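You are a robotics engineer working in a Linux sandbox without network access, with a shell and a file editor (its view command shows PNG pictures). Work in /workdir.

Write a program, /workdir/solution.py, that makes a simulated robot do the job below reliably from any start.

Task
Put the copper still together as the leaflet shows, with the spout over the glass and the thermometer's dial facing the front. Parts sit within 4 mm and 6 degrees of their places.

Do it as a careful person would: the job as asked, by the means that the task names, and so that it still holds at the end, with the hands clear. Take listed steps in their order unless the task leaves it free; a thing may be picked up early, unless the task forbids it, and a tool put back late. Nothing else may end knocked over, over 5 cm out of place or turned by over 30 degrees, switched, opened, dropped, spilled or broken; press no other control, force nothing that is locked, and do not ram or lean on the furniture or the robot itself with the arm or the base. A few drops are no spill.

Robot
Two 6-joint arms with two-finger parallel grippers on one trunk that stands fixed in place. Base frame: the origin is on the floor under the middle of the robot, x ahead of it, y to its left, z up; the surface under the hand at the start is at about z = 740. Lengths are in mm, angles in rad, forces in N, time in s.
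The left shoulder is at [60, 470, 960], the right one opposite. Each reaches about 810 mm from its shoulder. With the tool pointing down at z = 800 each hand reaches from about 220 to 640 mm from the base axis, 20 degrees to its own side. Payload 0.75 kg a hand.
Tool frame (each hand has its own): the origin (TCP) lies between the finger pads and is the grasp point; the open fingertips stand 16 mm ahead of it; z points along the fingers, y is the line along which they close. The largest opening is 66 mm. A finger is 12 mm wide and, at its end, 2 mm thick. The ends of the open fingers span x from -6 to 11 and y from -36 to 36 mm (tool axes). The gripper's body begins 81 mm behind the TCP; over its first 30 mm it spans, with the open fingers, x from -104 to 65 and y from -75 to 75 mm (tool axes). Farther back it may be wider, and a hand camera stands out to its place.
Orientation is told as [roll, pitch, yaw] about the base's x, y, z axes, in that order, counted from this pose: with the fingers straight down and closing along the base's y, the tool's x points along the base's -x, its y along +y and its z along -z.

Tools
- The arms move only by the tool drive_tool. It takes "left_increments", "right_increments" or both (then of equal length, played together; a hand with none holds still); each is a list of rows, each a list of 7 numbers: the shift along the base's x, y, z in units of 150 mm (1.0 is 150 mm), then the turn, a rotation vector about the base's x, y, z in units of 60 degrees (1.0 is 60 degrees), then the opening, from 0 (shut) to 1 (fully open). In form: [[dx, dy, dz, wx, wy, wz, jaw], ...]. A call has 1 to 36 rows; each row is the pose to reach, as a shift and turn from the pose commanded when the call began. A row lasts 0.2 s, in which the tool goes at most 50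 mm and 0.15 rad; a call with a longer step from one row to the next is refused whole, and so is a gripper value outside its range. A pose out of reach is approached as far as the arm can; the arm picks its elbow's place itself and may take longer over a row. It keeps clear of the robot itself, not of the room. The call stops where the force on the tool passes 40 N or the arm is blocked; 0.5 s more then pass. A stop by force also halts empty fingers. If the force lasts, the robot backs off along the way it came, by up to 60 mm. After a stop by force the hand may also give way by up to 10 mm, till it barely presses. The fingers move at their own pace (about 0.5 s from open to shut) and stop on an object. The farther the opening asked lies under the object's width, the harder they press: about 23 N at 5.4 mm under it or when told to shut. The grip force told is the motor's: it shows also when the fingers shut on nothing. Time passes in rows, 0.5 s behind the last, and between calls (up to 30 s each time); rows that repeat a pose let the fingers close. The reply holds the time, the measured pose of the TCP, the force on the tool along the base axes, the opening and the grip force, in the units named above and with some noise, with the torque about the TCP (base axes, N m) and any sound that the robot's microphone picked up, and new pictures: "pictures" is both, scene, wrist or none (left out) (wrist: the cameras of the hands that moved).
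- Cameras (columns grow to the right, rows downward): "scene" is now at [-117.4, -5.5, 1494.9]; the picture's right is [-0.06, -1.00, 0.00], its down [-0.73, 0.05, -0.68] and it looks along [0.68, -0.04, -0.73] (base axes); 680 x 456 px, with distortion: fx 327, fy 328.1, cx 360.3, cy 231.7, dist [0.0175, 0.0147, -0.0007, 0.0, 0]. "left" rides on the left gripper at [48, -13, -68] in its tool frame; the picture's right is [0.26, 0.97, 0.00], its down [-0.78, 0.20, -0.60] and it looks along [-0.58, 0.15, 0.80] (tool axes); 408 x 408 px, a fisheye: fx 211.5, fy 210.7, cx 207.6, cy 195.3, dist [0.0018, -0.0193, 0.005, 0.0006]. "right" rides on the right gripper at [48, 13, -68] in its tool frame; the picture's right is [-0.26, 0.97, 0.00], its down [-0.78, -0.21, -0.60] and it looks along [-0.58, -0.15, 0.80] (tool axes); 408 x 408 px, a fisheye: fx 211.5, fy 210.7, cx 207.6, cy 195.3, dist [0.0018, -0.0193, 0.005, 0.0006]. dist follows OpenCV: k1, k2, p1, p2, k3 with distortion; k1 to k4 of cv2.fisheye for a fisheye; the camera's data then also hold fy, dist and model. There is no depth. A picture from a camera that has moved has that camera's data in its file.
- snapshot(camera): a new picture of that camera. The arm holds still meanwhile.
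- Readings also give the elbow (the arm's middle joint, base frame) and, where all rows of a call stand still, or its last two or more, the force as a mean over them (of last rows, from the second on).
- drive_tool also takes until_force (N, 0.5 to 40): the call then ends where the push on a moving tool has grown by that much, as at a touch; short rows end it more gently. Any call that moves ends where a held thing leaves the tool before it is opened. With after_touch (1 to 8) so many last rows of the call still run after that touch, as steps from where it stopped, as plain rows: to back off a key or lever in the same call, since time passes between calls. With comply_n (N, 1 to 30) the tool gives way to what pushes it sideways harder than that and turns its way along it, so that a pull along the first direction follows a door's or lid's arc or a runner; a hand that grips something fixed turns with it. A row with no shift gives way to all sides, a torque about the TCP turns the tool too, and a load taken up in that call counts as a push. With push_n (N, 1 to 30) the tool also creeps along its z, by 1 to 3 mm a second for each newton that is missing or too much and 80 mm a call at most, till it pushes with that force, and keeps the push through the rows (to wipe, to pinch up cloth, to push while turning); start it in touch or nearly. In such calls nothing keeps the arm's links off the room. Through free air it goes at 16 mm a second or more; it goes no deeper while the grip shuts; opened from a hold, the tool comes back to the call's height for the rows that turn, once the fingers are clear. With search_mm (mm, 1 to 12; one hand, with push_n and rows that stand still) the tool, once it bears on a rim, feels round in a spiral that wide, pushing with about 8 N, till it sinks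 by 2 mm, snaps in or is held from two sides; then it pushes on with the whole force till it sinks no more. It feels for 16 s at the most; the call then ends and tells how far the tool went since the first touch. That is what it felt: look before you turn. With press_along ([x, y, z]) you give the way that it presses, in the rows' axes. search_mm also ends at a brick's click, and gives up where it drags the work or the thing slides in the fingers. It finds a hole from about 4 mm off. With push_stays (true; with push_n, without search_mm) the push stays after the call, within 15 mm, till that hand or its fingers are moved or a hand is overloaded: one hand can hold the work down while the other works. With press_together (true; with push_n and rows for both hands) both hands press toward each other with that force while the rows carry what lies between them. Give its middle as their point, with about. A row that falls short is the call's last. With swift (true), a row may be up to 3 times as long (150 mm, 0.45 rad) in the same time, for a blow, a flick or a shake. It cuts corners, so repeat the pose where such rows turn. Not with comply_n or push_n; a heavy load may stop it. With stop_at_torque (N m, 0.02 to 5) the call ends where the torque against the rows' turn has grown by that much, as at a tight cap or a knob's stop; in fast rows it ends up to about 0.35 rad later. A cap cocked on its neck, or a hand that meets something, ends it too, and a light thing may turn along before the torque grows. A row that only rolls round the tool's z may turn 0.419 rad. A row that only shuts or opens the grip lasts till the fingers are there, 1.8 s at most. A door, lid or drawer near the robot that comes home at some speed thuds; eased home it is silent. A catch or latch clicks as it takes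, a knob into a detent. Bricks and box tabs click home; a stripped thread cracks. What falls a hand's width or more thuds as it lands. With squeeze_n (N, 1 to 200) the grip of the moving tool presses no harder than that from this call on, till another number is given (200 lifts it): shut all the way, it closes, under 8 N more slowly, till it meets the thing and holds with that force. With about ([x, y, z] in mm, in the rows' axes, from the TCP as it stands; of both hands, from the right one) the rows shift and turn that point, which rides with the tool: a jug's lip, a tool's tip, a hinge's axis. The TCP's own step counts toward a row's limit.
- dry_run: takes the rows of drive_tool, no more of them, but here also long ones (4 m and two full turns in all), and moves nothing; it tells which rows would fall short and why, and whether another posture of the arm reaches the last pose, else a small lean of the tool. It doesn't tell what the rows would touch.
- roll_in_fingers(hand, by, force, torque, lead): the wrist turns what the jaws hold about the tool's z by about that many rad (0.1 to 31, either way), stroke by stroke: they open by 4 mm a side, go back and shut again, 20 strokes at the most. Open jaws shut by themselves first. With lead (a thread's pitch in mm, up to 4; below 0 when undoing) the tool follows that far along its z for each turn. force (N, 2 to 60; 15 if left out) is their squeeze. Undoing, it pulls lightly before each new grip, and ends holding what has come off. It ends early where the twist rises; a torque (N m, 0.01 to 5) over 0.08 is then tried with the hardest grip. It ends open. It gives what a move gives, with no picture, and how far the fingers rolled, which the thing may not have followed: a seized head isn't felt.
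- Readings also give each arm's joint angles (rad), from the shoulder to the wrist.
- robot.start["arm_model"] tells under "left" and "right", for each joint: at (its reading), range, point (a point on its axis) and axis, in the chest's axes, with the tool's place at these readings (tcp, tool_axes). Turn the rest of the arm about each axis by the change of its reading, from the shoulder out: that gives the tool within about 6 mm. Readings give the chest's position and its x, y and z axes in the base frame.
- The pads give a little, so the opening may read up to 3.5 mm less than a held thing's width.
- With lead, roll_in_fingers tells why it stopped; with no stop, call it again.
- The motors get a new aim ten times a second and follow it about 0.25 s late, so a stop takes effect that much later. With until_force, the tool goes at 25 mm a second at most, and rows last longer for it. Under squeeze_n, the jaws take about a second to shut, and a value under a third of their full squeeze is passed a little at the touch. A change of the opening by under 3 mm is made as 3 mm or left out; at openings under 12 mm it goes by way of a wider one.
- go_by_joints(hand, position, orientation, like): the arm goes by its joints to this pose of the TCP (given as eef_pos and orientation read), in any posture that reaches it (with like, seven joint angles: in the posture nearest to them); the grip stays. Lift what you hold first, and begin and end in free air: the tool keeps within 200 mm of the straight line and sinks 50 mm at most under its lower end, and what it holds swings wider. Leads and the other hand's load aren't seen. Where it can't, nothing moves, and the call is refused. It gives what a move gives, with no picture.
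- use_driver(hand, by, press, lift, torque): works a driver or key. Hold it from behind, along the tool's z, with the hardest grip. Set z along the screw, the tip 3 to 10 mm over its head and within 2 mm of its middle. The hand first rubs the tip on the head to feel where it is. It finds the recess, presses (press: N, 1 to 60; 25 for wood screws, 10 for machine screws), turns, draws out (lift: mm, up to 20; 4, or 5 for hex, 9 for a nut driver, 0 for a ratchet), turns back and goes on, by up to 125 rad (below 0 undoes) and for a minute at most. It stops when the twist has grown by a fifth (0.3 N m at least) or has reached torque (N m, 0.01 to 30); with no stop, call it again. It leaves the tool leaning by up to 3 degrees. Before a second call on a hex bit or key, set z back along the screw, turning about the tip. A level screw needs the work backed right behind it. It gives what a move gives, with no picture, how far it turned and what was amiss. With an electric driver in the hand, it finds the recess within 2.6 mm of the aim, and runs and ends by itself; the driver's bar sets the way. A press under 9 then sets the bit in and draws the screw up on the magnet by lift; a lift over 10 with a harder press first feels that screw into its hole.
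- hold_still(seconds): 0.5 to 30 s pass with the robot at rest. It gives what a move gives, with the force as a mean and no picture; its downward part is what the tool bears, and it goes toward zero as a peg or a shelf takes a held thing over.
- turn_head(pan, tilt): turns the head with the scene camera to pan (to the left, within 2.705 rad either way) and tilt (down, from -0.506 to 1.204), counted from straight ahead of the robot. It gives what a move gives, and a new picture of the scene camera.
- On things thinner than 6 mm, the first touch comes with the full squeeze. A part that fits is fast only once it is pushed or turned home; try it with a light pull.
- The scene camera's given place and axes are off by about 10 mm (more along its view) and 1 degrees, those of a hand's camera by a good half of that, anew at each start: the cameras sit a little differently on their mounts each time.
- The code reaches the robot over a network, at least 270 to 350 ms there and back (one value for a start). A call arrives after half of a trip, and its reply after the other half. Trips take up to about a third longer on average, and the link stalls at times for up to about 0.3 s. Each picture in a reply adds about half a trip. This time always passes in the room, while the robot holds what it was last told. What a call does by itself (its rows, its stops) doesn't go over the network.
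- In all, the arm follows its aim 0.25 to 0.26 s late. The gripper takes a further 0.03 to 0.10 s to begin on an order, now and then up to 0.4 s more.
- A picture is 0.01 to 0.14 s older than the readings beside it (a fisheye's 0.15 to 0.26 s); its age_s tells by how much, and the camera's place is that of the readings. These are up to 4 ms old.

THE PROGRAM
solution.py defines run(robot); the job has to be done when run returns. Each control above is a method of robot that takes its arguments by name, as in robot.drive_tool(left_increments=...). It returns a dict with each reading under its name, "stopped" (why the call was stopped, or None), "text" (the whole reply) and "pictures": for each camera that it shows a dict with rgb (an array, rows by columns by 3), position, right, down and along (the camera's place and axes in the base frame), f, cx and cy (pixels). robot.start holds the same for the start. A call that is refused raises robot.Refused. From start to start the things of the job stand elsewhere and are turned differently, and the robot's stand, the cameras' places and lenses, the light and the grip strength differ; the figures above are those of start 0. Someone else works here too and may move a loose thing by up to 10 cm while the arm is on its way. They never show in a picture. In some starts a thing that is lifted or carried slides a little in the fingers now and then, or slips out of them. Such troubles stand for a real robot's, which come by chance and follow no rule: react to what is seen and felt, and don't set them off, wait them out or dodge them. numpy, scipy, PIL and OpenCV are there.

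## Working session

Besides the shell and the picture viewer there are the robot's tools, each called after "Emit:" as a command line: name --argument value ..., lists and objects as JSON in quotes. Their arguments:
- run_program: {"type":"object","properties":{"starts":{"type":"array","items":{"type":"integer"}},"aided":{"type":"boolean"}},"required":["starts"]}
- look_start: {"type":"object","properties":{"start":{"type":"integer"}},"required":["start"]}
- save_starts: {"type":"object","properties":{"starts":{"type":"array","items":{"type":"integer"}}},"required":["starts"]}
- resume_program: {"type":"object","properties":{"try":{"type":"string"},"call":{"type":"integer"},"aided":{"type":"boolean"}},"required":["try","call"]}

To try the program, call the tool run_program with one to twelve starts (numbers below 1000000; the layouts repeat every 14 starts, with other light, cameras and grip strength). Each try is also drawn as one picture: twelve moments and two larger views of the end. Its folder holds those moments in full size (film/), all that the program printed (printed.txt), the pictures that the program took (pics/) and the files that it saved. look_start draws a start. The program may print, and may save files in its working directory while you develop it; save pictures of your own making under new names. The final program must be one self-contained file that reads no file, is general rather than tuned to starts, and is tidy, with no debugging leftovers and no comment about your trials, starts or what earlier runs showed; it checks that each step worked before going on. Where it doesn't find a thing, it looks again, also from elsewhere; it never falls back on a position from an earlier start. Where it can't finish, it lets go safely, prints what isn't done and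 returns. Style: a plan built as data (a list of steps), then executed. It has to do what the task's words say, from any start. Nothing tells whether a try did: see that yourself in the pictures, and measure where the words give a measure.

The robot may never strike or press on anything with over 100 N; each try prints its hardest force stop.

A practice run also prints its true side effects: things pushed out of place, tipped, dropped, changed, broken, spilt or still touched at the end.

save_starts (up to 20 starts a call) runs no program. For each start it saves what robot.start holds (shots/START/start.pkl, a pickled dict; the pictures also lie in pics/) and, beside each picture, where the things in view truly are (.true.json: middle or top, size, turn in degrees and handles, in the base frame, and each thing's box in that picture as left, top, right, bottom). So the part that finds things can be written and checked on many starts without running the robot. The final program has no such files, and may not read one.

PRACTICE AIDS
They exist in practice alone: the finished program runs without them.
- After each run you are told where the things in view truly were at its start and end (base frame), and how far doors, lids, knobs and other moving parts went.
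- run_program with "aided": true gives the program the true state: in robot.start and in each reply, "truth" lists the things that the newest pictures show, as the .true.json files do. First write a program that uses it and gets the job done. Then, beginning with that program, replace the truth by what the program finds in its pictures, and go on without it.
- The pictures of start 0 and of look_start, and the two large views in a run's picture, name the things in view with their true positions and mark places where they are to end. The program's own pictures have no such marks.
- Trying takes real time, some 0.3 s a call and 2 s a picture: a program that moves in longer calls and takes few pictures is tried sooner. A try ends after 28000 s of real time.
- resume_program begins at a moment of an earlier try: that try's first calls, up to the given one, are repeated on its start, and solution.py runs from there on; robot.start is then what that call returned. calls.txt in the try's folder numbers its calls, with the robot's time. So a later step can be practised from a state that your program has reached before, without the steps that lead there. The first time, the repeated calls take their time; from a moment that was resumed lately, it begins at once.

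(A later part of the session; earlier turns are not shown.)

```bash
cd /workdir; ls dev | head -120; wc -l dev/[a-z]_*.py
```

```text
__pycache__
a_geo.py
arm5.pkl
b_mesh.py
build.py
c_pic.py
cal.pkl
cal.py
cal2.py
cal_base.json
cal_bucket.json
cal_burner.json
cal_head.json
cal_holder.json
cal_pipe.json
cal_pot.json
cal_thermometer.json
cal_trivet.json
crop.py
d_parts.py
e_arm.py
ed.py
f_track.py
fallback_024.py.txt
fin.py
flat.py
fo.py
g_find.py
h_world.py
head.txt
i_plan.py
j_act.py
job1.py
job2.py
job3.py
k_run.py
kin.py
layouts.pkl
lg.sh
lib.py
mkth.py
mkviews.py
old
par.json
par.py
ps.py
sheet.py
sheet2.py
stub.sh
t1.py
t10.py
t11.py
t12.py
t13.py
t14.py
t15.py
t16.py
t17.py
t18.py
t19.py
t2.py
t20.py
t21.py
t22.py
t23.py
t24.py
t25.py
t26.py
t27.py
t28.py
t29.py
t3.py
t30.py
t31.py
t32.py
t33.py
t34.py
t35.py
t36.py
t37.py
t38.py
t39.py
t4.py
t40.py
t41.py
t42.py
t43.pkl
t43.py
t44.py
t45.pkl
t45.py
t46.py
t47.py
t48.py
t49.py
t5.py
t50.py
t51.py
t52.py
t53.py
t54.py
t55.py
t56.py
t57.py
t58.py
t59.py
t6.py
t60.py
t61.py
t62.py
t63.py
t64.py
t7.py
t8.py
t9.py
th.pkl
th.py
thermo.py
unfish.py
views.pkl
   132 dev/a_geo.py
   237 dev/b_mesh.py
   147 dev/c_pic.py
   218 dev/d_parts.py
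   162 dev/e_arm.py
   148 dev/f_track.py
   175 dev/g_find.py
   400 dev/h_world.py
   301 dev/i_plan.py
   387 dev/j_act.py
   133 dev/k_run.py
  2440 total
```

```bash
cd /workdir/dev; cat i_plan.py
```

```text
# ---------------------------------------------------------------- planning

APPROACH, HOVER = 35.0, 25.0  # free way behind a grip, and over a part's entry into its place
STANDOFF = 80.0  # how far behind its grip a hand takes a first look
PRESS = 3.0  # how far below its place a part is aimed
REST = 1.0  # the same for a loose part that is about to be let go
REGRIP_COST, TIGHT_COST = 3.5, 6.0
CLEARANCE, LOW_CARRY, SAFE_HEIGHT = 30.0, 35.0, 135.0  # on the way: from things; a load and an empty hand over the table


class Station:
    """A place for a part: a pose in the frame `parent`, shifted so that its mates meet.
    A mate is a point of the part, another part and the point on that one. `entry` is how deep the part sinks in.
    A part that stands `loose` in its hole is best set down in a narrow grip."""

    def __init__(self, parent, local, entry=0.0, mates=(), loose=False, cost=0.0):
        self.parent, self.local, self.entry, self.mates, self.loose, self.cost = parent, local, entry, mates, loose, cost
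        self.near = [other for other in (parent, *(other for _, other, _ in mates)) if other]

    def turned(self, angle, cost=0.0):
        return Station(self.parent, self.local @ pose(rot=rot_z(angle)), self.entry, self.mates, self.loose, cost)

    def drawback(self, width):
        return self.cost + REGRIP_COST * self.loose * (width > 20)

    def miss(self, world, place):
        """How far a part in this pose is off sideways and upward, where it is off most."""
        points = [point for point, _, _ in self.mates] + [(0, 0, 0)] * (self.loose or not self.mates)
        apart = carry(place, points) - carry(self.place(world), points)
        return np.linalg.norm(apart[:, :2], axis=1).max(), apart[:, 2].max()

    def place(self, world):
        place = world.place(self.parent) @ self.local
        if not self.mates:
            return place
        own = np.array([point for point, _, _ in self.mates], float)
        theirs = np.array([carry(world.place(other), point) for _, other, point in self.mates])
        if len(own) == 2:
            place = pose(place[:3, 3], turn_onto(place[:3, :3] @ (own[1] - own[0]), theirs[1] - theirs[0]) @ place[:3, :3])
        return shifted(place, np.mean(theirs - carry(place, own), 0))


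def room_at(points, pad, obstacles):
    """The least free room round each set of points."""
    room = np.minimum((2 * (points[..., 2] - TABLE_Z) - pad).min(-1), FAR)
    low, high = points.min(-2) - np.max(pad), points.max(-2) + np.max(pad)
    for shape, place in obstacles:
        corners = carry(place, shape.faces.reshape(-1, 3))
        near = np.all((low < corners.max(0) + FAR) & (high > corners.min(0) - FAR), -1)
        if near.any():
            room[near] = np.minimum(room[near], (shape.distance(carry(inverse(place), points[near])) - pad).min(-1))
    return room


def arm_room(hand, joints, clouds, pad, obstacles):
    return np.minimum(room_at(clouds, pad, obstacles), room_at(limbs_at(hand, joints), LIMB_RADIUS, obstacles))


def pose_costs(world, hand, grippers, openings, obstacles, moves=(), margin=2.5):
    """How awkward each gripper pose is; the arm also has to reach the poses that `moves` make of them."""
    tilt = np.arccos(np.clip(-grippers[:, 2, 2], -1, 1))
    costs, least = np.full(len(grippers), np.inf), margin - 2
    some = np.flatnonzero(tilt < (85 - 2 * margin) * DEG)
    joints = np.array([world.joints_for(hand, poses) for poses in (grippers[some], *(move(grippers[some]) for move in moves))])
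    costs[some] = (tilt[some] / (50 * DEG)) ** 2 + strain(joints, least / 100).max(0)
    costs[some] += TIGHT_COST * np.isinf(strain(joints, margin / 100)).max(0)
    costs[some[np.ptp(joints, axis=0).max(-1) > 1]] = np.inf
    for place in world.shunned[hand]:
        far, turn = np.linalg.norm(stray(place, grippers).reshape(-1, 2, 3), axis=2).T
        costs += 2.5 * (far < 70) * np.maximum(1 - turn / (40 * DEG), 0)
    for opening in np.unique(openings):
        chosen = np.isfinite(costs[some]) & (openings[some] == opening)
        points, pad = gripper_points(opening)
        room = arm_room(hand, joints[0, chosen], carry_all(grippers[some[chosen]], points), pad, obstacles)
        costs[some[chosen]] += np.where(room > least, 2 * np.maximum(1 - room / 16, 0) ** 2 + TIGHT_COST * (room < margin), np.inf)
    return costs


def backed(grippers, by=APPROACH):
    return grippers @ pose((0, 0, -by))


def cheapest(costs, most=40):
    """The indices of the lowest finite costs, in order."""
    return [np.unravel_index(k, costs.shape) for k in np.argsort(costs, None)[:most] if np.isfinite(costs.flat[k])]


class Moves:
    """The cheapest way to bring a part to one of its goals, setting it down for a new grip where that helps."""

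    def __init__(self, world, name, goals=(), stopovers=list):
        self.world, self.name, self.goals, self.stopovers = world, name, list(goals), stopovers
        self.obstacles = world.obstacles(name)
        self.grips, self.widths, self.drawbacks, self.blind = KIT[name].grips

    def costs(self, hand, grippers, openings, entry, margin=2.5):
        return pose_costs(self.world, hand, grippers, openings, self.obstacles,
                          (backed, lambda poses: shifted(poses, (0, 0, entry + HOVER))), margin)

    def grip_costs(self, place, slack, entry):
        return np.array([self.costs(hand, place @ self.grips, opening_for(self.widths, slack), entry) for hand in HANDS])

    def station_costs(self, stations):
        costs = [self.grip_costs(station.place(self.world), LEAVING, station.entry) + 3 * self.blind * (station.entry > 0)
                 + station.drawback(self.widths) for station in stations]
        return np.reshape(costs, (-1, len(HANDS), len(self.grips)))

    def direct(self):
        """What it costs to end the move, for each hand and grip."""
        return self.station_costs(self.goals).min(0, initial=np.inf)

    def detours(self):
        """The stopovers, the cost of going on from each, and the cost of each hand and grip when they may be used."""
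        stations, onward = self.stopovers(), self.direct
        costs = self.station_costs(stations)
        for _ in range(4):
            values = (costs + onward + self.drawbacks).min((1, 2)) + REGRIP_COST
            onward = np.minimum(onward, (costs + values[:, None, None]).min(0, initial=np.inf))
        return stations, values, onward

    def start_costs(self):
        """The turns that the closing fingers may give the part, and for each what it costs to take it by each hand and grip."""
        place = self.world.place(self.name)
        swivels = KIT[self.name].swivels if self.world.frames.parent[self.name] is None and abs(place[2, 1]) < 0.7 else [0.0]
        return swivels, np.array([self.grip_costs(swivelled(place, a), TAKING, 12.0) + 25 * a * a + self.drawbacks for a in swivels])

    def first_grip(self):
        """The hand, its grip, the part's width there and how far the fingers turn the part; None if there is no way."""
        swivels, start = self.start_costs()
        totals = start + self.direct
        if totals.min() > start.min() + REGRIP_COST:
            totals = start + self.detours[2]
        for swivel, hand, index in cheapest(totals):
            gripper = swivelled(self.world.place(self.name), swivels[swivel]) @ self.grips[index]
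            if has_way(self.world, HANDS[hand], backed(gripper, STANDOFF)):
                note(f"  plan {self.name}: {HANDS[hand]} cost {totals[swivel, hand, index]:.1f} of {totals.min():.1f} (direct {(start + self.direct).min():.1f}) width {self.widths[index]} swivel {swivels[swivel] / DEG:.0f} tilt {np.arccos(-gripper[2, 2]) / DEG:.0f}")  # DEV
                return HANDS[hand], self.grips[index], self.widths[index], swivels[swivel]
        return None

    def blocker(self):
        """A part on the table whose removal would give room for a grip."""
        world = self.world
        for other in sorted(world.parts(), key=lambda other: np.linalg.norm(world.centre(other) - world.centre(self.name))):
            if other != self.name and KIT[other].pinches and world.frames.parent[other] is None:
                trial = Moves(world, self.name, self.goals, self.stopovers)
                trial.obstacles = [thing for thing in self.obstacles if thing[0] is not KIT[other].shape]
                if np.isfinite(trial.start_costs()[1]).sum() > np.isfinite(self.start_costs()[1]).sum() and trial.first_grip():
                    return other
        return None

    def twist(self, goal):
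        """The grip that turns the part best toward the goal without lifting it, and the stations that it passes."""
        place = self.world.place(self.name)
        turn = wrap(heading(place) - heading(goal.place(self.world)))
        turns = np.linspace(turn, 0, int(abs(turn) / (14 * DEG)) + 2)
        stations = [goal.turned(angle) for angle in turns]
        costs = np.maximum.accumulate([self.grip_costs(station.place(self.world), TAKING, -HOVER) for station in stations])
        totals = (costs + self.drawbacks + 3 * self.blind + goal.drawback(self.widths) + (REGRIP_COST * (turns != 0) + 8 * np.abs(turns))[:, None, None])[1:]
        last, hand, index = np.unravel_index(np.argmin(totals), totals.shape)
        note(f"  plan twist {self.name}: {HANDS[hand]} cost {totals.min():.1f} width {self.widths[index]} from {turn / DEG:.0f} to {turns[last + 1] / DEG:.0f}")  # DEV
        return ((HANDS[hand], self.grips[index], self.widths[index], 0.0), stations[:last + 2]) if np.isfinite(totals.min()) else None

    def destination(self, hand):
        """Where to take the part, now that the hand holds it; None if this grip fits nowhere."""
        grip, opening = self.world.frames.between(hand, self.name), opening_for([self.world.arms[hand].width], LEAVING)

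        def costs(stations):
            return np.array([self.costs(hand, (station.place(self.world) @ grip)[None], opening, station.entry, 1.5)[0]
                             + station.drawback(self.world.arms[hand].width) for station in stations])

        stations, totals = self.goals, costs(self.goals)
        if totals.min(initial=np.inf) > REGRIP_COST + 1.5:
            extra, values, _ = self.detours
            stations, totals = stations + extra, np.r_[totals, costs(extra) + np.minimum(values, 50)]
        for station in (stations[index] for index, in cheapest(totals)):
            if has_way(self.world, hand, shifted(station.place(self.world), (station.entry + HOVER) * UP) @ grip):
                return station
        return None


def free_spots(world, name):
    """Points on the table with room for the part, and how cramped a hand is over each."""
    part, obstacles = KIT[name], world.obstacles(name)
    spots = np.array([(x, y, TABLE_Z) for x in range(280, 601, 20) for y in range(-440, 441, 20)])
    reach, ring = np.linalg.norm(part.cloud - part.shape.centre, axis=1).max() + 10, np.arange(16) * np.pi / 8
    disc = np.array([around(a, share * reach, z) for a in ring for share in (0.3, 0.65, 1) for z in (20, 50)])
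    spots = spots[room_at(spots[:, None] + disc, 0, obstacles) > 15]
    cone = np.array([around(a, radius, z) for a in ring for radius, z in ((50, 40), (60, 110), (120, 110), (140, 200))])
    return spots, FAR - room_at(spots[:, None] + cone, 0, obstacles)


def table_stations(world, name, shun=None):
    """Free places on the table for both hands and for each, far from the part `shun`, with the part turned every way."""
    part, chosen, stations = KIT[name], [], []
    spots, cramp = free_spots(world, name)
    left, right = (np.maximum(np.linalg.norm(spots - SHOULDER[hand], axis=1), 470) for hand in HANDS)
    for far in (left, right, *[np.maximum(left, right)] * 5, left, right):
        fit = [spot for spot in spots[np.argsort(far + (3 if len(chosen) % 2 else 1.5) * cramp)]
               if all(np.linalg.norm(spot - other) > 85 for other in chosen)
               and (shun is None or np.linalg.norm(spot - world.centre(shun)) > 260)]
        chosen += fit[:1]
    rests, down = {"pipe": part.rests[1:], "thermometer": part.rests[1:2]}.get(name, part.rests), -world.place(name)[2, :3]
    if name not in PERCHES and world.frames.parent[name] is None and all(abs(rest[2, 2] + down[2]) > 0.2 for rest in rests):
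        rests = [*rests, part.resting(down)]
    for spot, rest in itertools.product(chosen, rests):
        for turn in part.turns(rest, 30):
            place = pose(rot=rot_z(turn)) @ rest
            stations.append(Station(None, shifted(place, (*(spot - carry(place, part.shape.centre))[:2], 0)), cost=2.0 * (rest[2, 2] < 0.9)))
    if name == "pipe" and world.trust.get("holder") == SURE:
        stations.append(Station("holder", PERCHES[name], 12))
    return stations


def drawn_in(world, hand, grippers, stretch=590.0):
    """Joint angles for these poses, each drawn in till the wrist is within `stretch` of the shoulder."""
    before, behind, _ = world.calibration(hand)
    tools = inverse(before) @ grippers @ inverse(behind)
    wrist = tools[..., :3, 3] - WRIST_TO_TCP * tools[..., :3, 2] - SHOULDER[hand]
    excess = np.linalg.norm(wrist[..., :2], axis=-1) - np.sqrt(np.maximum(stretch ** 2 - wrist[..., 2] ** 2, 0))
    grippers = grippers.copy()
    grippers[..., :2, 3] -= unit(wrist[..., :2]) * np.maximum(excess, 0)[..., None]
    return world.joints_for(hand, grippers)


def nearest_joints(world, hand, gripper):
    return np.clip(drawn_in(world, hand, gripper), JOINT_LOW, JOINT_HIGH)


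def has_way(world, hand, gripper):
    return route(world, hand, nearest_joints(world, hand, gripper)) is not None


def within_reach(world, hand, gripper):
    joints = np.clip(world.joints_for(hand, gripper), JOINT_LOW - 0.04, JOINT_HIGH + 0.04)
    return np.all(np.less(gap(world.grippers_at(hand, joints), gripper), (3, 3 * DEG)))


def route(world, hand, goal):
    """A joint path to the goal that passes over everything, with a load level and as low as it can; None if there is none."""
    arm, held = world.arms[hand], world.held(hand)
    points, pad = gripper_points(float(round(arm.width)))
    if held:
        load = carry(world.frames.between(held, hand), KIT[held].coarse)
        points, pad = np.r_[points, load], np.r_[pad, np.full(len(load), 2.0)]

    def rooms(joints):
        return arm_room(hand, joints, carry_all(world.grippers_at(hand, joints), points), pad, world.obstacles(held))

    legs = int(np.abs(goal - arm.joints) @ (4, 3, 3, 1.3, 1.3, 1.5 if held else 0.6)) + 1
    line = np.linspace(arm.joints, goal, 3 * legs + 1)
    grippers = world.grippers_at(hand, line)
    for gripper, up in zip(grippers if held else (), np.linspace(*grippers[[0, -1], 2, :3], len(line))):
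        gripper[:3, :3] = turn_onto(gripper[:3, :3] @ up, UP) @ gripper[:3, :3]
    clouds, level = carry_all(grippers, points), grippers[:, 2, 3]
    along = np.r_[0, np.cumsum(np.linalg.norm(np.diff(clouds[..., :2], axis=0), axis=2).max(1))]
    away = np.array([along, along[-1] - along])
    wanted = np.minimum((rooms(line[[0, -1]])[:, None] + 0.25 * away).min(0), CLEARANCE) - 1

    def at_heights(heights):
        places = np.repeat(grippers[:, None], heights.shape[1], 1)
        places[..., 2, 3] = heights
        joints = line[:, None] + wrap(drawn_in(world, hand, places) - line[:, None])
        return np.clip(joints, JOINT_LOW, JOINT_HIGH), np.isinf(strain(joints))

    floor = level + TABLE_Z + (LOW_CARRY if held else SAFE_HEIGHT) - clouds[..., 2].min(1)
    floor = np.minimum(floor, (level[[0, -1], None] + away).min(0))
    floor = floor if held else np.maximum(floor, level)
    floor[[0, -1]] = level[[0, -1]]
    heights = floor[:, None] + np.arange(0, 380, 20)
    joints, beyond = at_heights(heights)
    room = rooms(joints.reshape(-1, 6)).reshape(heights.shape)
    tight = (room < wanted[:, None]) | (beyond & (heights < level[:, None]))
    need = np.max(np.where(tight, heights + 20, floor[:, None]), 1)
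    if np.any(room[:, -1] < 4) or np.any(room[-1, heights[-1] < need[-2:].max()] < min(3, wanted[-1])):
        return None
    rises = np.r_[0, [need[k:k + 4].max() for k in range(0, 3 * legs, 3)], 0]
    return [*at_heights(np.repeat(np.maximum(rises[:-1], rises[1:]), 3)[:len(line), None])[0][::3, 0], goal]


VIEWS = np.array([place for place, *_ in bar_pinches((0, 0, 0), UP, 0, FINGERTIP) if place[2, 2] < -0.5])


def viewpoints(world, point, distance, floor, tried=(), facing=()):
    """Hands and their poses, that high over the table, for a look at the point from a new side or from one of those `facing`."""
    options = []
    for hand, more in itertools.product(HANDS, (0, 40, 90, 160)):
        grippers = shifted(backed(VIEWS, distance + more), point)
        costs = pose_costs(world, hand, grippers, np.full(len(VIEWS), MAX_OPENING), world.obstacles(), margin=12) + more / 80
        costs[grippers[:, 2, 3] < TABLE_Z + floor] = np.inf
        sights = unit(carry_all(grippers, LENS_AT[None])[:, 0] - point)
        for eye in tried:
            costs += 3 * np.exp((sights @ unit(eye - point) - 1) / 0.12)
        if len(facing):
            costs += 8 * np.maximum(0.65 - (sights @ np.transpose(facing)).max(1), 0)
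        costs += 0.15 * np.abs(world.joints_for(hand, grippers) - world.arms[hand].joints).sum(1)
        options += [(costs[k], hand, grippers[k]) for k in np.argsort(costs)[:12:4] if np.isfinite(costs[k])]
    return [option[1:] for option in sorted(options, key=lambda option: option[0])]
```

```bash
cd /workdir/dev; cat j_act.py
```

```text
# ---------------------------------------------------------------- acting

PARKED = {hand: np.array([side * 0.6, 0, 1.45, 0, 1.65, side * 0.6]) for hand, side in zip(HANDS, (1, -1))}
SWEEP = [np.array([x, y, TABLE_Z]) for y in (450, 225, 0, -225, -450) for x in (760, 600, 400)]
DITHER = np.array([(0, 0), (0, 0), (2, 0), (-2, 0), (0, 2), (0, -2), (3.5, 0), (-3.5, 0), (0, 0)])  # along and across the view
PLAY = 1.2  # how far a part can be off the middle of its hole


class Hitch(Exception):
    """A move didn't work out as planned."""


class Worker:
    """Looks for parts, takes them and sets them down, checking each move in the pictures."""

    def __init__(self, robot):
        self.robot, self.world = robot, World(robot)
        self.parked, self.missing, self.confirmed = set(), set(), set()
        self.held_width, self.inspected, self.seatings = 0.0, False, dict.fromkeys(KIT, 0)

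    def shun_poses(self):
        """Makes the hands come from other sides to where they have just met a hitch."""
        for hand in set(HANDS) - self.parked:
            self.world.shunned[hand].append(self.world.place(hand))

    def follow(self, hand, path, speed, free=True):
        world, arm, name = self.world, self.world.arms[hand], self.world.held(hand)
        self.parked.discard(hand)
        done = arm.follow(path, speed, free)
        world.sync(hand)
        if name and arm.width < 0.3 * self.held_width:
            world.drop(name)
            raise Hitch(f"the {name} has slipped out of the fingers")
        if not done and free:
            world.doubt_near(world.place(hand)[:3, 3], 80)
            raise Hitch(f"the {hand} arm was stopped")

    def travel(self, hand, joints):
        """Goes over everything to these joint angles; a load only sets off once it has truly risen."""
        world, loaded, path = self.world, self.world.held(hand), route(self.world, hand, joints)
        if path is None:
            raise Hitch(f"the {hand} arm has no free way")
        for _ in range(3):
            if loaded and world.grippers_at(hand, path[0])[2, 3] > world.place(hand)[2, 3] + 8:
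                self.follow(hand, path[:1], 20.0)
        self.follow(hand, path, 26.0 if loaded else 42.0)

    def park(self, *hands):
        for hand in hands:
            if hand not in self.parked:
                self.travel(hand, PARKED[hand])
                self.parked.add(hand)

    def reach(self, hand, gripper):
        """Brings the gripper to a pose, or as near as the arm can, with the other arm out of the way."""
        self.park(*(other for other in HANDS if other != hand))
        self.travel(hand, nearest_joints(self.world, hand, gripper))

    def glide(self, hand, grippers, speed, free):
        """Goes through these poses, or as near as the arm can."""
        joints = self.world.arms[hand].joints
        path = joints + np.cumsum(wrap(np.diff([joints, *drawn_in(self.world, hand, np.array(grippers), 603.0)], axis=0)), 0)
        self.follow(hand, np.clip(path, JOINT_LOW - 0.04, JOINT_HIGH + 0.04), speed, free)

    def nudge(self, hand, gripper, speed=10.0, free=True, via=None):
        """A short move, straight or by way of another pose."""
        here = self.world.place(hand) if via is None else via
        count = int(np.max(np.divide(gap(here, gripper), (30, 0.2)))) + 1
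        self.glide(hand, [blend(here, gripper, k / count) for k in range(via is None, count + 1)], speed, free)

    def view(self, point, distance, tried, facing=(), floor=SAFE_HEIGHT):
        """Puts a hand's camera where it sees the point, from another side than those tried; returns the hand, if one can."""
        for hand, gripper in viewpoints(self.world, point, distance, floor, tried, facing):
            if has_way(self.world, hand, gripper):
                self.reach(hand, gripper)
                self.open_wide(hand)
                tried.append(self.world.place(f"{hand} camera")[:3, 3])
                return hand
        return None

    def open_wide(self, hand):
        if self.world.arms[hand].opening < MAX_OPENING:
            self.world.arms[hand].set_jaws(MAX_OPENING)

    def survey(self):
        """Finds the parts from above, and learns where each hand's camera and fingers truly are."""
        world = self.world
        for hand in HANDS:
            self.follow(hand, [PARKED[hand]], 42.0)
        self.parked.update(HANDS)
        self.robot.turn_head(pan=0.0, tilt=0.75)
        world.overview([name for name in KIT if name != "thermometer"])
        for hand, side in zip(HANDS, (1, -1)):
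            for x, y, lean in ((360, 130, 10), (500, 250, 25), (400, 400, 0)):
                turn = rot_z(np.arctan2(side * (y - 470), x - 60)) @ rot_y(-lean * DEG)
                self.reach(hand, pose((x, side * y, TABLE_Z + 210), turn @ FINGERS_DOWN))
                if x == 360:
                    world.find_fingers(hand, [self.finger_view(hand, opening) for opening in (12.0, 38.0, MAX_OPENING)])
                world.arms[hand].set_jaws(15.0 if x == 500 else MAX_OPENING)
                world.look(hand)

    def finger_view(self, hand, opening):
        self.world.arms[hand].set_jaws(opening)
        return self.world.snapshot(hand), self.world.shape(hand)

    def account(self, *needed):
        """Makes sure where everything is, and insists on the needed parts."""
        for name in KIT:
            if name != "leaflet" and self.world.trust.get(name) != SURE and (name in needed or name not in self.missing):
                if not self.locate(name):
                    self.missing.add(name)
                    if name in needed:
                        raise Hitch(f"the {name} can't be found")

    def floor(self, name):
        """How low a hand may go for a look: low only when it is known where everything else is."""
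        return 50 if all(self.world.trust.get(other) == SURE for other in KIT if other not in (name, "leaflet")) else SAFE_HEIGHT

    def locate(self, name):
        """Looks for a part where it was last seen or has its perch, then with the head's camera, then all over the table."""
        world, refuted = self.world, []
        if name in world.trust and world.roofed(name):
            world.trust[name] = SURE
            return True
        likely = [world.centre(name)] if name in world.trust else []
        likely += [world.perch(name)[:3, 3]] if world.perch(name) is not None else []
        world.album = []
        if name in world.trust and self.confirm(name):
            return True
        sweep = sorted(SWEEP, key=lambda spot: np.linalg.norm(spot - likely[0])) if likely else SWEEP
        for spot in likely + ([] if name == "thermometer" else [None] * 3) + sweep:
            if spot is None:
                self.park(*HANDS)
                found = world.overview([name], refuted)
            else:
                spot, world.album = np.r_[spot[:2], TABLE_Z], []
                hand = self.view(spot, 190, [], floor=self.floor(name))
                if hand is None:
                    continue
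                world.look(hand)
                found = world.find(world.picture, name, spot, 190, refuted)
            if found:
                refuted.append(world.centre(name))
                if self.confirm(name):
                    return True
        return False

    def confirm(self, name):
        """Looks at a part from near until two views agree on its pose, and forgets it if they don't."""
        world, part, tried, misses = self.world, KIT[name], [], 0
        if world.frames.parent[name] == "base":
            world.frames.loosen(name, variance(1.5, 2))
        while len(tried) < 8 and misses < 2:
            before, centre, known = world.place(name), world.centre(name), world.trust[name] > ROUGH
            facing = [before[:3, :3] @ part.telltale] if part.telltale and known and len(tried) % 4 < 2 else ()
            if name == "thermometer" and (world.dial_odds <= 1 or world.frames.parent[name]):
                facing = np.outer((1, -1), before[:3, int(world.dial_odds <= 1 or len(tried) % 2)])
            hand = self.view(centre, 60 + 0.7 * part.shape.radius, tried, facing, self.floor(name) if known else SAFE_HEIGHT)
            if hand is None:
                break
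            seen, seated = name in world.look(hand, name), world.stacked(name)
            if not (seen and seated):
                seen = world.find(world.picture, name, centre, 130)
            far, turn = gap(before, part.likest(world.place(name), before))
            note(f"    confirm {name}: seen {seen} moved {far:.1f} {turn / DEG:.1f} settled {seen and world.settled(name)}", err(name, world.place(name)))  # DEV
            if seen and known and far < 5 and turn < 8 * DEG and world.settled(name) and len(tried) > seated:
                world.trust[name] = SURE
                self.confirmed.add(name)
                return True
            misses += not seen or (far > 40 and len(tried) > 2)
        world.forget(name)
        return False

    def take(self, name, hand, grip, width, swivel):
        """Grips a part as planned."""
        world, planned = self.world, self.world.place(name)
        arm, part = world.arms[hand], KIT[name]

        def grasp(back):
            place = part.likest(world.place(name), planned)
            far, turn = gap(place, planned)
            if far > 12 or turn > 10 * DEG:
                raise Hitch(f"the {name} has moved")
            return backed(swivelled(place, swivel) @ grip, back)

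        self.reach(hand, grasp(STANDOFF))
        arm.set_jaws(opening_for(width, TAKING))
        for back in (28, 0, 0, 0, 0):
            if name not in world.look(hand, name):
                world.doubt(name)
                self.nudge(hand, backed(world.place(hand), APPROACH - back))
                raise Hitch(f"the {name} isn't where it was")
            far, turn = gap(world.place(hand), grasp(back))
            note(f"    approach {back}: off {far:.1f} mm {turn / DEG:.1f} deg", untwist(inverse(grasp(back)) @ world.place(hand))[:3])  # DEV
            if not back and (arm.propped or far < 2.5 and turn < 2 * DEG):
                break
            self.nudge(hand, grasp(back), 10.0, back > 0 or far > 15)
        for _ in range(4):
            if arm.propped:
                note("    propped", arm.reply[f"{hand}_contact_force"])  # DEV
                self.nudge(hand, backed(world.place(hand), 0.7), 4.0, False)
        world.touched.add(name)
        self.confirmed, self.inspected = set(), False
        arm.set_jaws(0)
        world.sync(hand)
        hold = inverse(world.place(hand)) @ swivelled(part.likest(world.place(name), planned), swivel)
        hold[1, 3] -= carry(hold, grip[:3, 3])[1]
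        note(f"    closed: width {arm.width:.1f} of {width}, grip off", untwist(inverse(grip) @ inverse(hold)) / (1, 1, 1, DEG, DEG, DEG))  # DEV
        if not max(width - 6.5, 0.3) < arm.width < width + 4:
            world.doubt(name)
            arm.set_jaws(opening_for(width, TAKING))
            self.nudge(hand, backed(world.place(hand)))
            raise Hitch(f"the fingers missed the {name}")
        self.held_width = arm.width
        world.frames.put(name, hand, hold, told_in(inverse(hold) @ PINCH, variance(1.2, 2.5 + abs(swivel) / DEG / 3)))

    def lift(self, hand):
        """Raises the held part till it hangs clear, however it swings in the fingers."""
        world, name = self.world, self.world.held(hand)
        start = world.lowest(name)
        for _ in range(4):
            self.nudge(hand, shifted(world.place(hand), LOW_CARRY * UP), 8.0)
            self.watch(hand)
            if world.lowest(name) > start + LOW_CARRY / 2:
                break

    def watch(self, hand, *near):
        """Looks at the held part and at the things that it is to meet, and makes sure that it is still held."""
        world, name = self.world, self.world.held(hand)
        world.look(hand, name, *near)
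        if name in world.picture.missed:
            raise Hitch(f"the {name} doesn't show in the fingers")

    def awaits(self, station):
        """Whether a part's place shows where it is expected; the head's camera looks if the load hides it from the hand's."""
        world = self.world

        def shown():
            return any(name in KIT and (name in station.near or world.frames.parent[name] in station.near) for name in world.picture.seen)

        if world.picture.missed & (set(station.near) - {"trivet"}):
            return False
        if station.near and not shown():
            world.overview([])
        return not station.near or shown()

    def holding(self, hand, station, height, aside=0.0):
        """The gripper's pose that has the held part that high over its place."""
        return shifted(station.place(self.world), height * UP + aside) @ self.world.frames.between(hand, self.world.held(hand))

    def steer(self, hand, station, height, aside, speed, free, via=None):
        """Moves the held part to that height over its place and looks; tells how far it is off sideways, and how high."""
        world, name, gripper = self.world, self.world.held(hand), self.holding(hand, station, height, aside)
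        if gap(world.place(hand), gripper)[1] > 25 * DEG or not within_reach(world, hand, gripper):
            raise Hitch(f"the {name} has slid in the fingers")
        self.nudge(hand, gripper, speed, free, via)
        if not free:
            world.jostle(*station.near)
        self.watch(hand, *station.near)
        note("    to", height, aside, "off", (world.place(name) - station.place(world))[:3, 3], world.arms[hand].reply[f"{hand}_contact_force"], dev_seat(name))  # DEV
        return station.miss(world, shifted(world.place(name), -aside))

    def set_down(self, hand, station):
        """Lowers the held part into its place, tries again a little aside where it catches, and lets go."""
        world, name, entry = self.world, self.world.held(hand), station.entry
        note("  to", station.parent, station.local[:3, 3], round(heading(station.local) / DEG))  # DEV
        self.reach(hand, self.holding(hand, station, entry + HOVER))
        self.watch(hand, *station.near)
        sight, shown = unit((world.place(name) - world.place(f"{hand} camera"))[:3, 3] * (1, 1, 0)), self.awaits(station)
        for attempt, aside in enumerate(DITHER @ [sight, np.cross(UP, sight)]):
            for _ in range(5):
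                askew = gap(world.place(name), station.place(world))[1] > 6 * DEG
                sideways, high = self.steer(hand, station, entry + (HOVER if askew else 6), aside, 10.0, True)
                shown = shown or self.awaits(station)
                if not shown or sideways < 2.5 and abs(high - entry - 6) < 4:
                    break
            if not shown:
                break
            via = self.holding(hand, station, entry + 2, aside)
            if entry > 8:
                sideways, high = self.steer(hand, station, entry - 6, aside, 4.0, False, via)
                via = None
            for press in (PRESS, 2.5 * PRESS) if entry <= 8 or high < entry - 2.5 else ():
                sideways, high = self.steer(hand, station, -press, aside, 4.0, False, via)
                if high < max(2.8 + 0.4 * attempt, entry / 2 * (press > PRESS)) and (sideways < 5 or not entry):
                    return self.let_go(hand, station)
                if high > entry - 2.5 and sideways > 1.5:
                    break
                via = None
            self.nudge(hand, shifted(world.place(hand), (0, 0, entry + 6 - high)), 5.0)
        world.doubt(*station.near)
        raise Hitch(f"the {name} doesn't go into its place")

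    def ease(self, hand, station):
        """Stands a part that is loose in its hole upright on its foot, so that nothing tips it when it is let go."""
        self.world.arms[hand].set_jaws(0, LIGHT_SQUEEZE)
        for attempt in range(8):
            sideways, high = self.steer(hand, station, -REST, 0.0, 4.0, False)
            note(f"    ease {sideways:.2f} {high:.1f}", dev_seat("thermometer"))  # DEV
            if sideways < 0.6 + 0.1 * attempt and high < 0.8 + 0.2 * attempt:
                break

    def let_go(self, hand, station):
        """Opens the fingers, backs off and sees how the part has settled."""
        world, arm, name = self.world, self.world.arms[hand], self.world.held(hand)
        if station.loose:
            self.ease(hand, station)
            arm.set_jaws(opening_for(arm.width + 2, TAKING), LIGHT_SQUEEZE)
        else:
            arm.set_jaws(opening_for(arm.width + 2, LEAVING))
        note("    opened", dev_seat(name))  # DEV
        self.seatings[name] += station.parent == "base"
        place, goal = world.place(name), station.place(world)
        aside = (place - goal)[:3, 3] * (1, 1, 0)
        aside = unit(aside) * min(np.linalg.norm(aside), PLAY) if station.entry else aside
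        place = pose(goal[:3, 3] + aside, turn_onto(place[:3, :3] @ goal[2, :3], UP) @ place[:3, :3])
        cov = on_table(KIT[name], place, 1.2, 1.5) + variance(0.3, 2.5 if name == "thermometer" else 0.8)
        world.frames.put(name, station.parent, inverse(world.place(station.parent)) @ place, cov)
        self.nudge(hand, backed(world.place(hand)), 8.0)
        world.jostle(*station.near)
        if name not in world.look(hand, name, *station.near) or station.loose or KIT[name].telltale and not world.turn_shows(name):
            world.doubt(name)
        note("    released", dev_seat(name))  # DEV

    def turn_in_place(self, name, goal):
        """Turns a part that stands loose in its hole toward the goal, and stands it up."""
        world, plan = self.world, Moves(self.world, name).twist(goal)
        if plan is None:
            world.doubt(name)
            raise Hitch(f"no hand can turn the {name}")
        (hand, *choice), stations = plan
        self.take(name, hand, *choice)
        self.watch(hand, *goal.near)
        self.glide(hand, [self.holding(hand, station, 1.0) for station in stations], 10.0, False)
        self.watch(hand, *goal.near)
        self.let_go(hand, stations[-1])

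    def bring(self, name, goals, stopovers=list):
        """Moves a part to one of its goals or to a stopover on the way there, or else moves away what hinders that."""
        world = self.world
        moves, hand = Moves(world, name, goals, stopovers), world.frames.parent[name]
        if hand not in HANDS:
            choice = moves.first_grip()
            if choice is None:
                blocker = moves.blocker()
                if blocker:
                    return self.bring(blocker, table_stations(world, blocker, name))
                world.doubt(name, level=ROUGH)
                raise Hitch(f"no hand can move the {name}")
            hand = choice[0]
            self.take(name, *choice)
            self.lift(hand)
        station = moves.destination(hand)
        if station is None:
            world.doubt(name)
            raise Hitch(f"the {name} can't be set down in this grip")
        self.set_down(hand, station)

    def put_away(self):
        """Sets down on the table whatever a hand holds."""
        world = self.world
        for hand in HANDS:
            name = world.held(hand)
            if name:
                world.look(hand, name)
            if name and name not in world.picture.missed:
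                station = Moves(world, name, table_stations(world, name)).destination(hand)
                if station:
                    self.set_down(hand, station)
            if world.held(hand):
                self.lower_blindly(hand)

    def lower_blindly(self, hand):
        """Takes a part that is held in an unknown way down to a free spot on the table, and lets go there."""
        world, name = self.world, self.world.held(hand)
        gripper = world.place(hand)
        spots, cramp = free_spots(world, name)
        spot = spots[np.argmin(np.linalg.norm(spots - gripper[:3, 3], axis=1) + 3 * cramp)]
        lowest = min(world.lowest(name), gripper[2, 3] - 25)
        gripper = shifted(gripper, (*(spot - world.centre(name))[:2], TABLE_Z - lowest))
        self.reach(hand, shifted(gripper, (0, 0, 2 * LOW_CARRY)))
        self.nudge(hand, gripper, 4.0, False)
        world.drop(name)
        self.open_wide(hand)
        self.nudge(hand, backed(world.place(hand)), 8.0)
```

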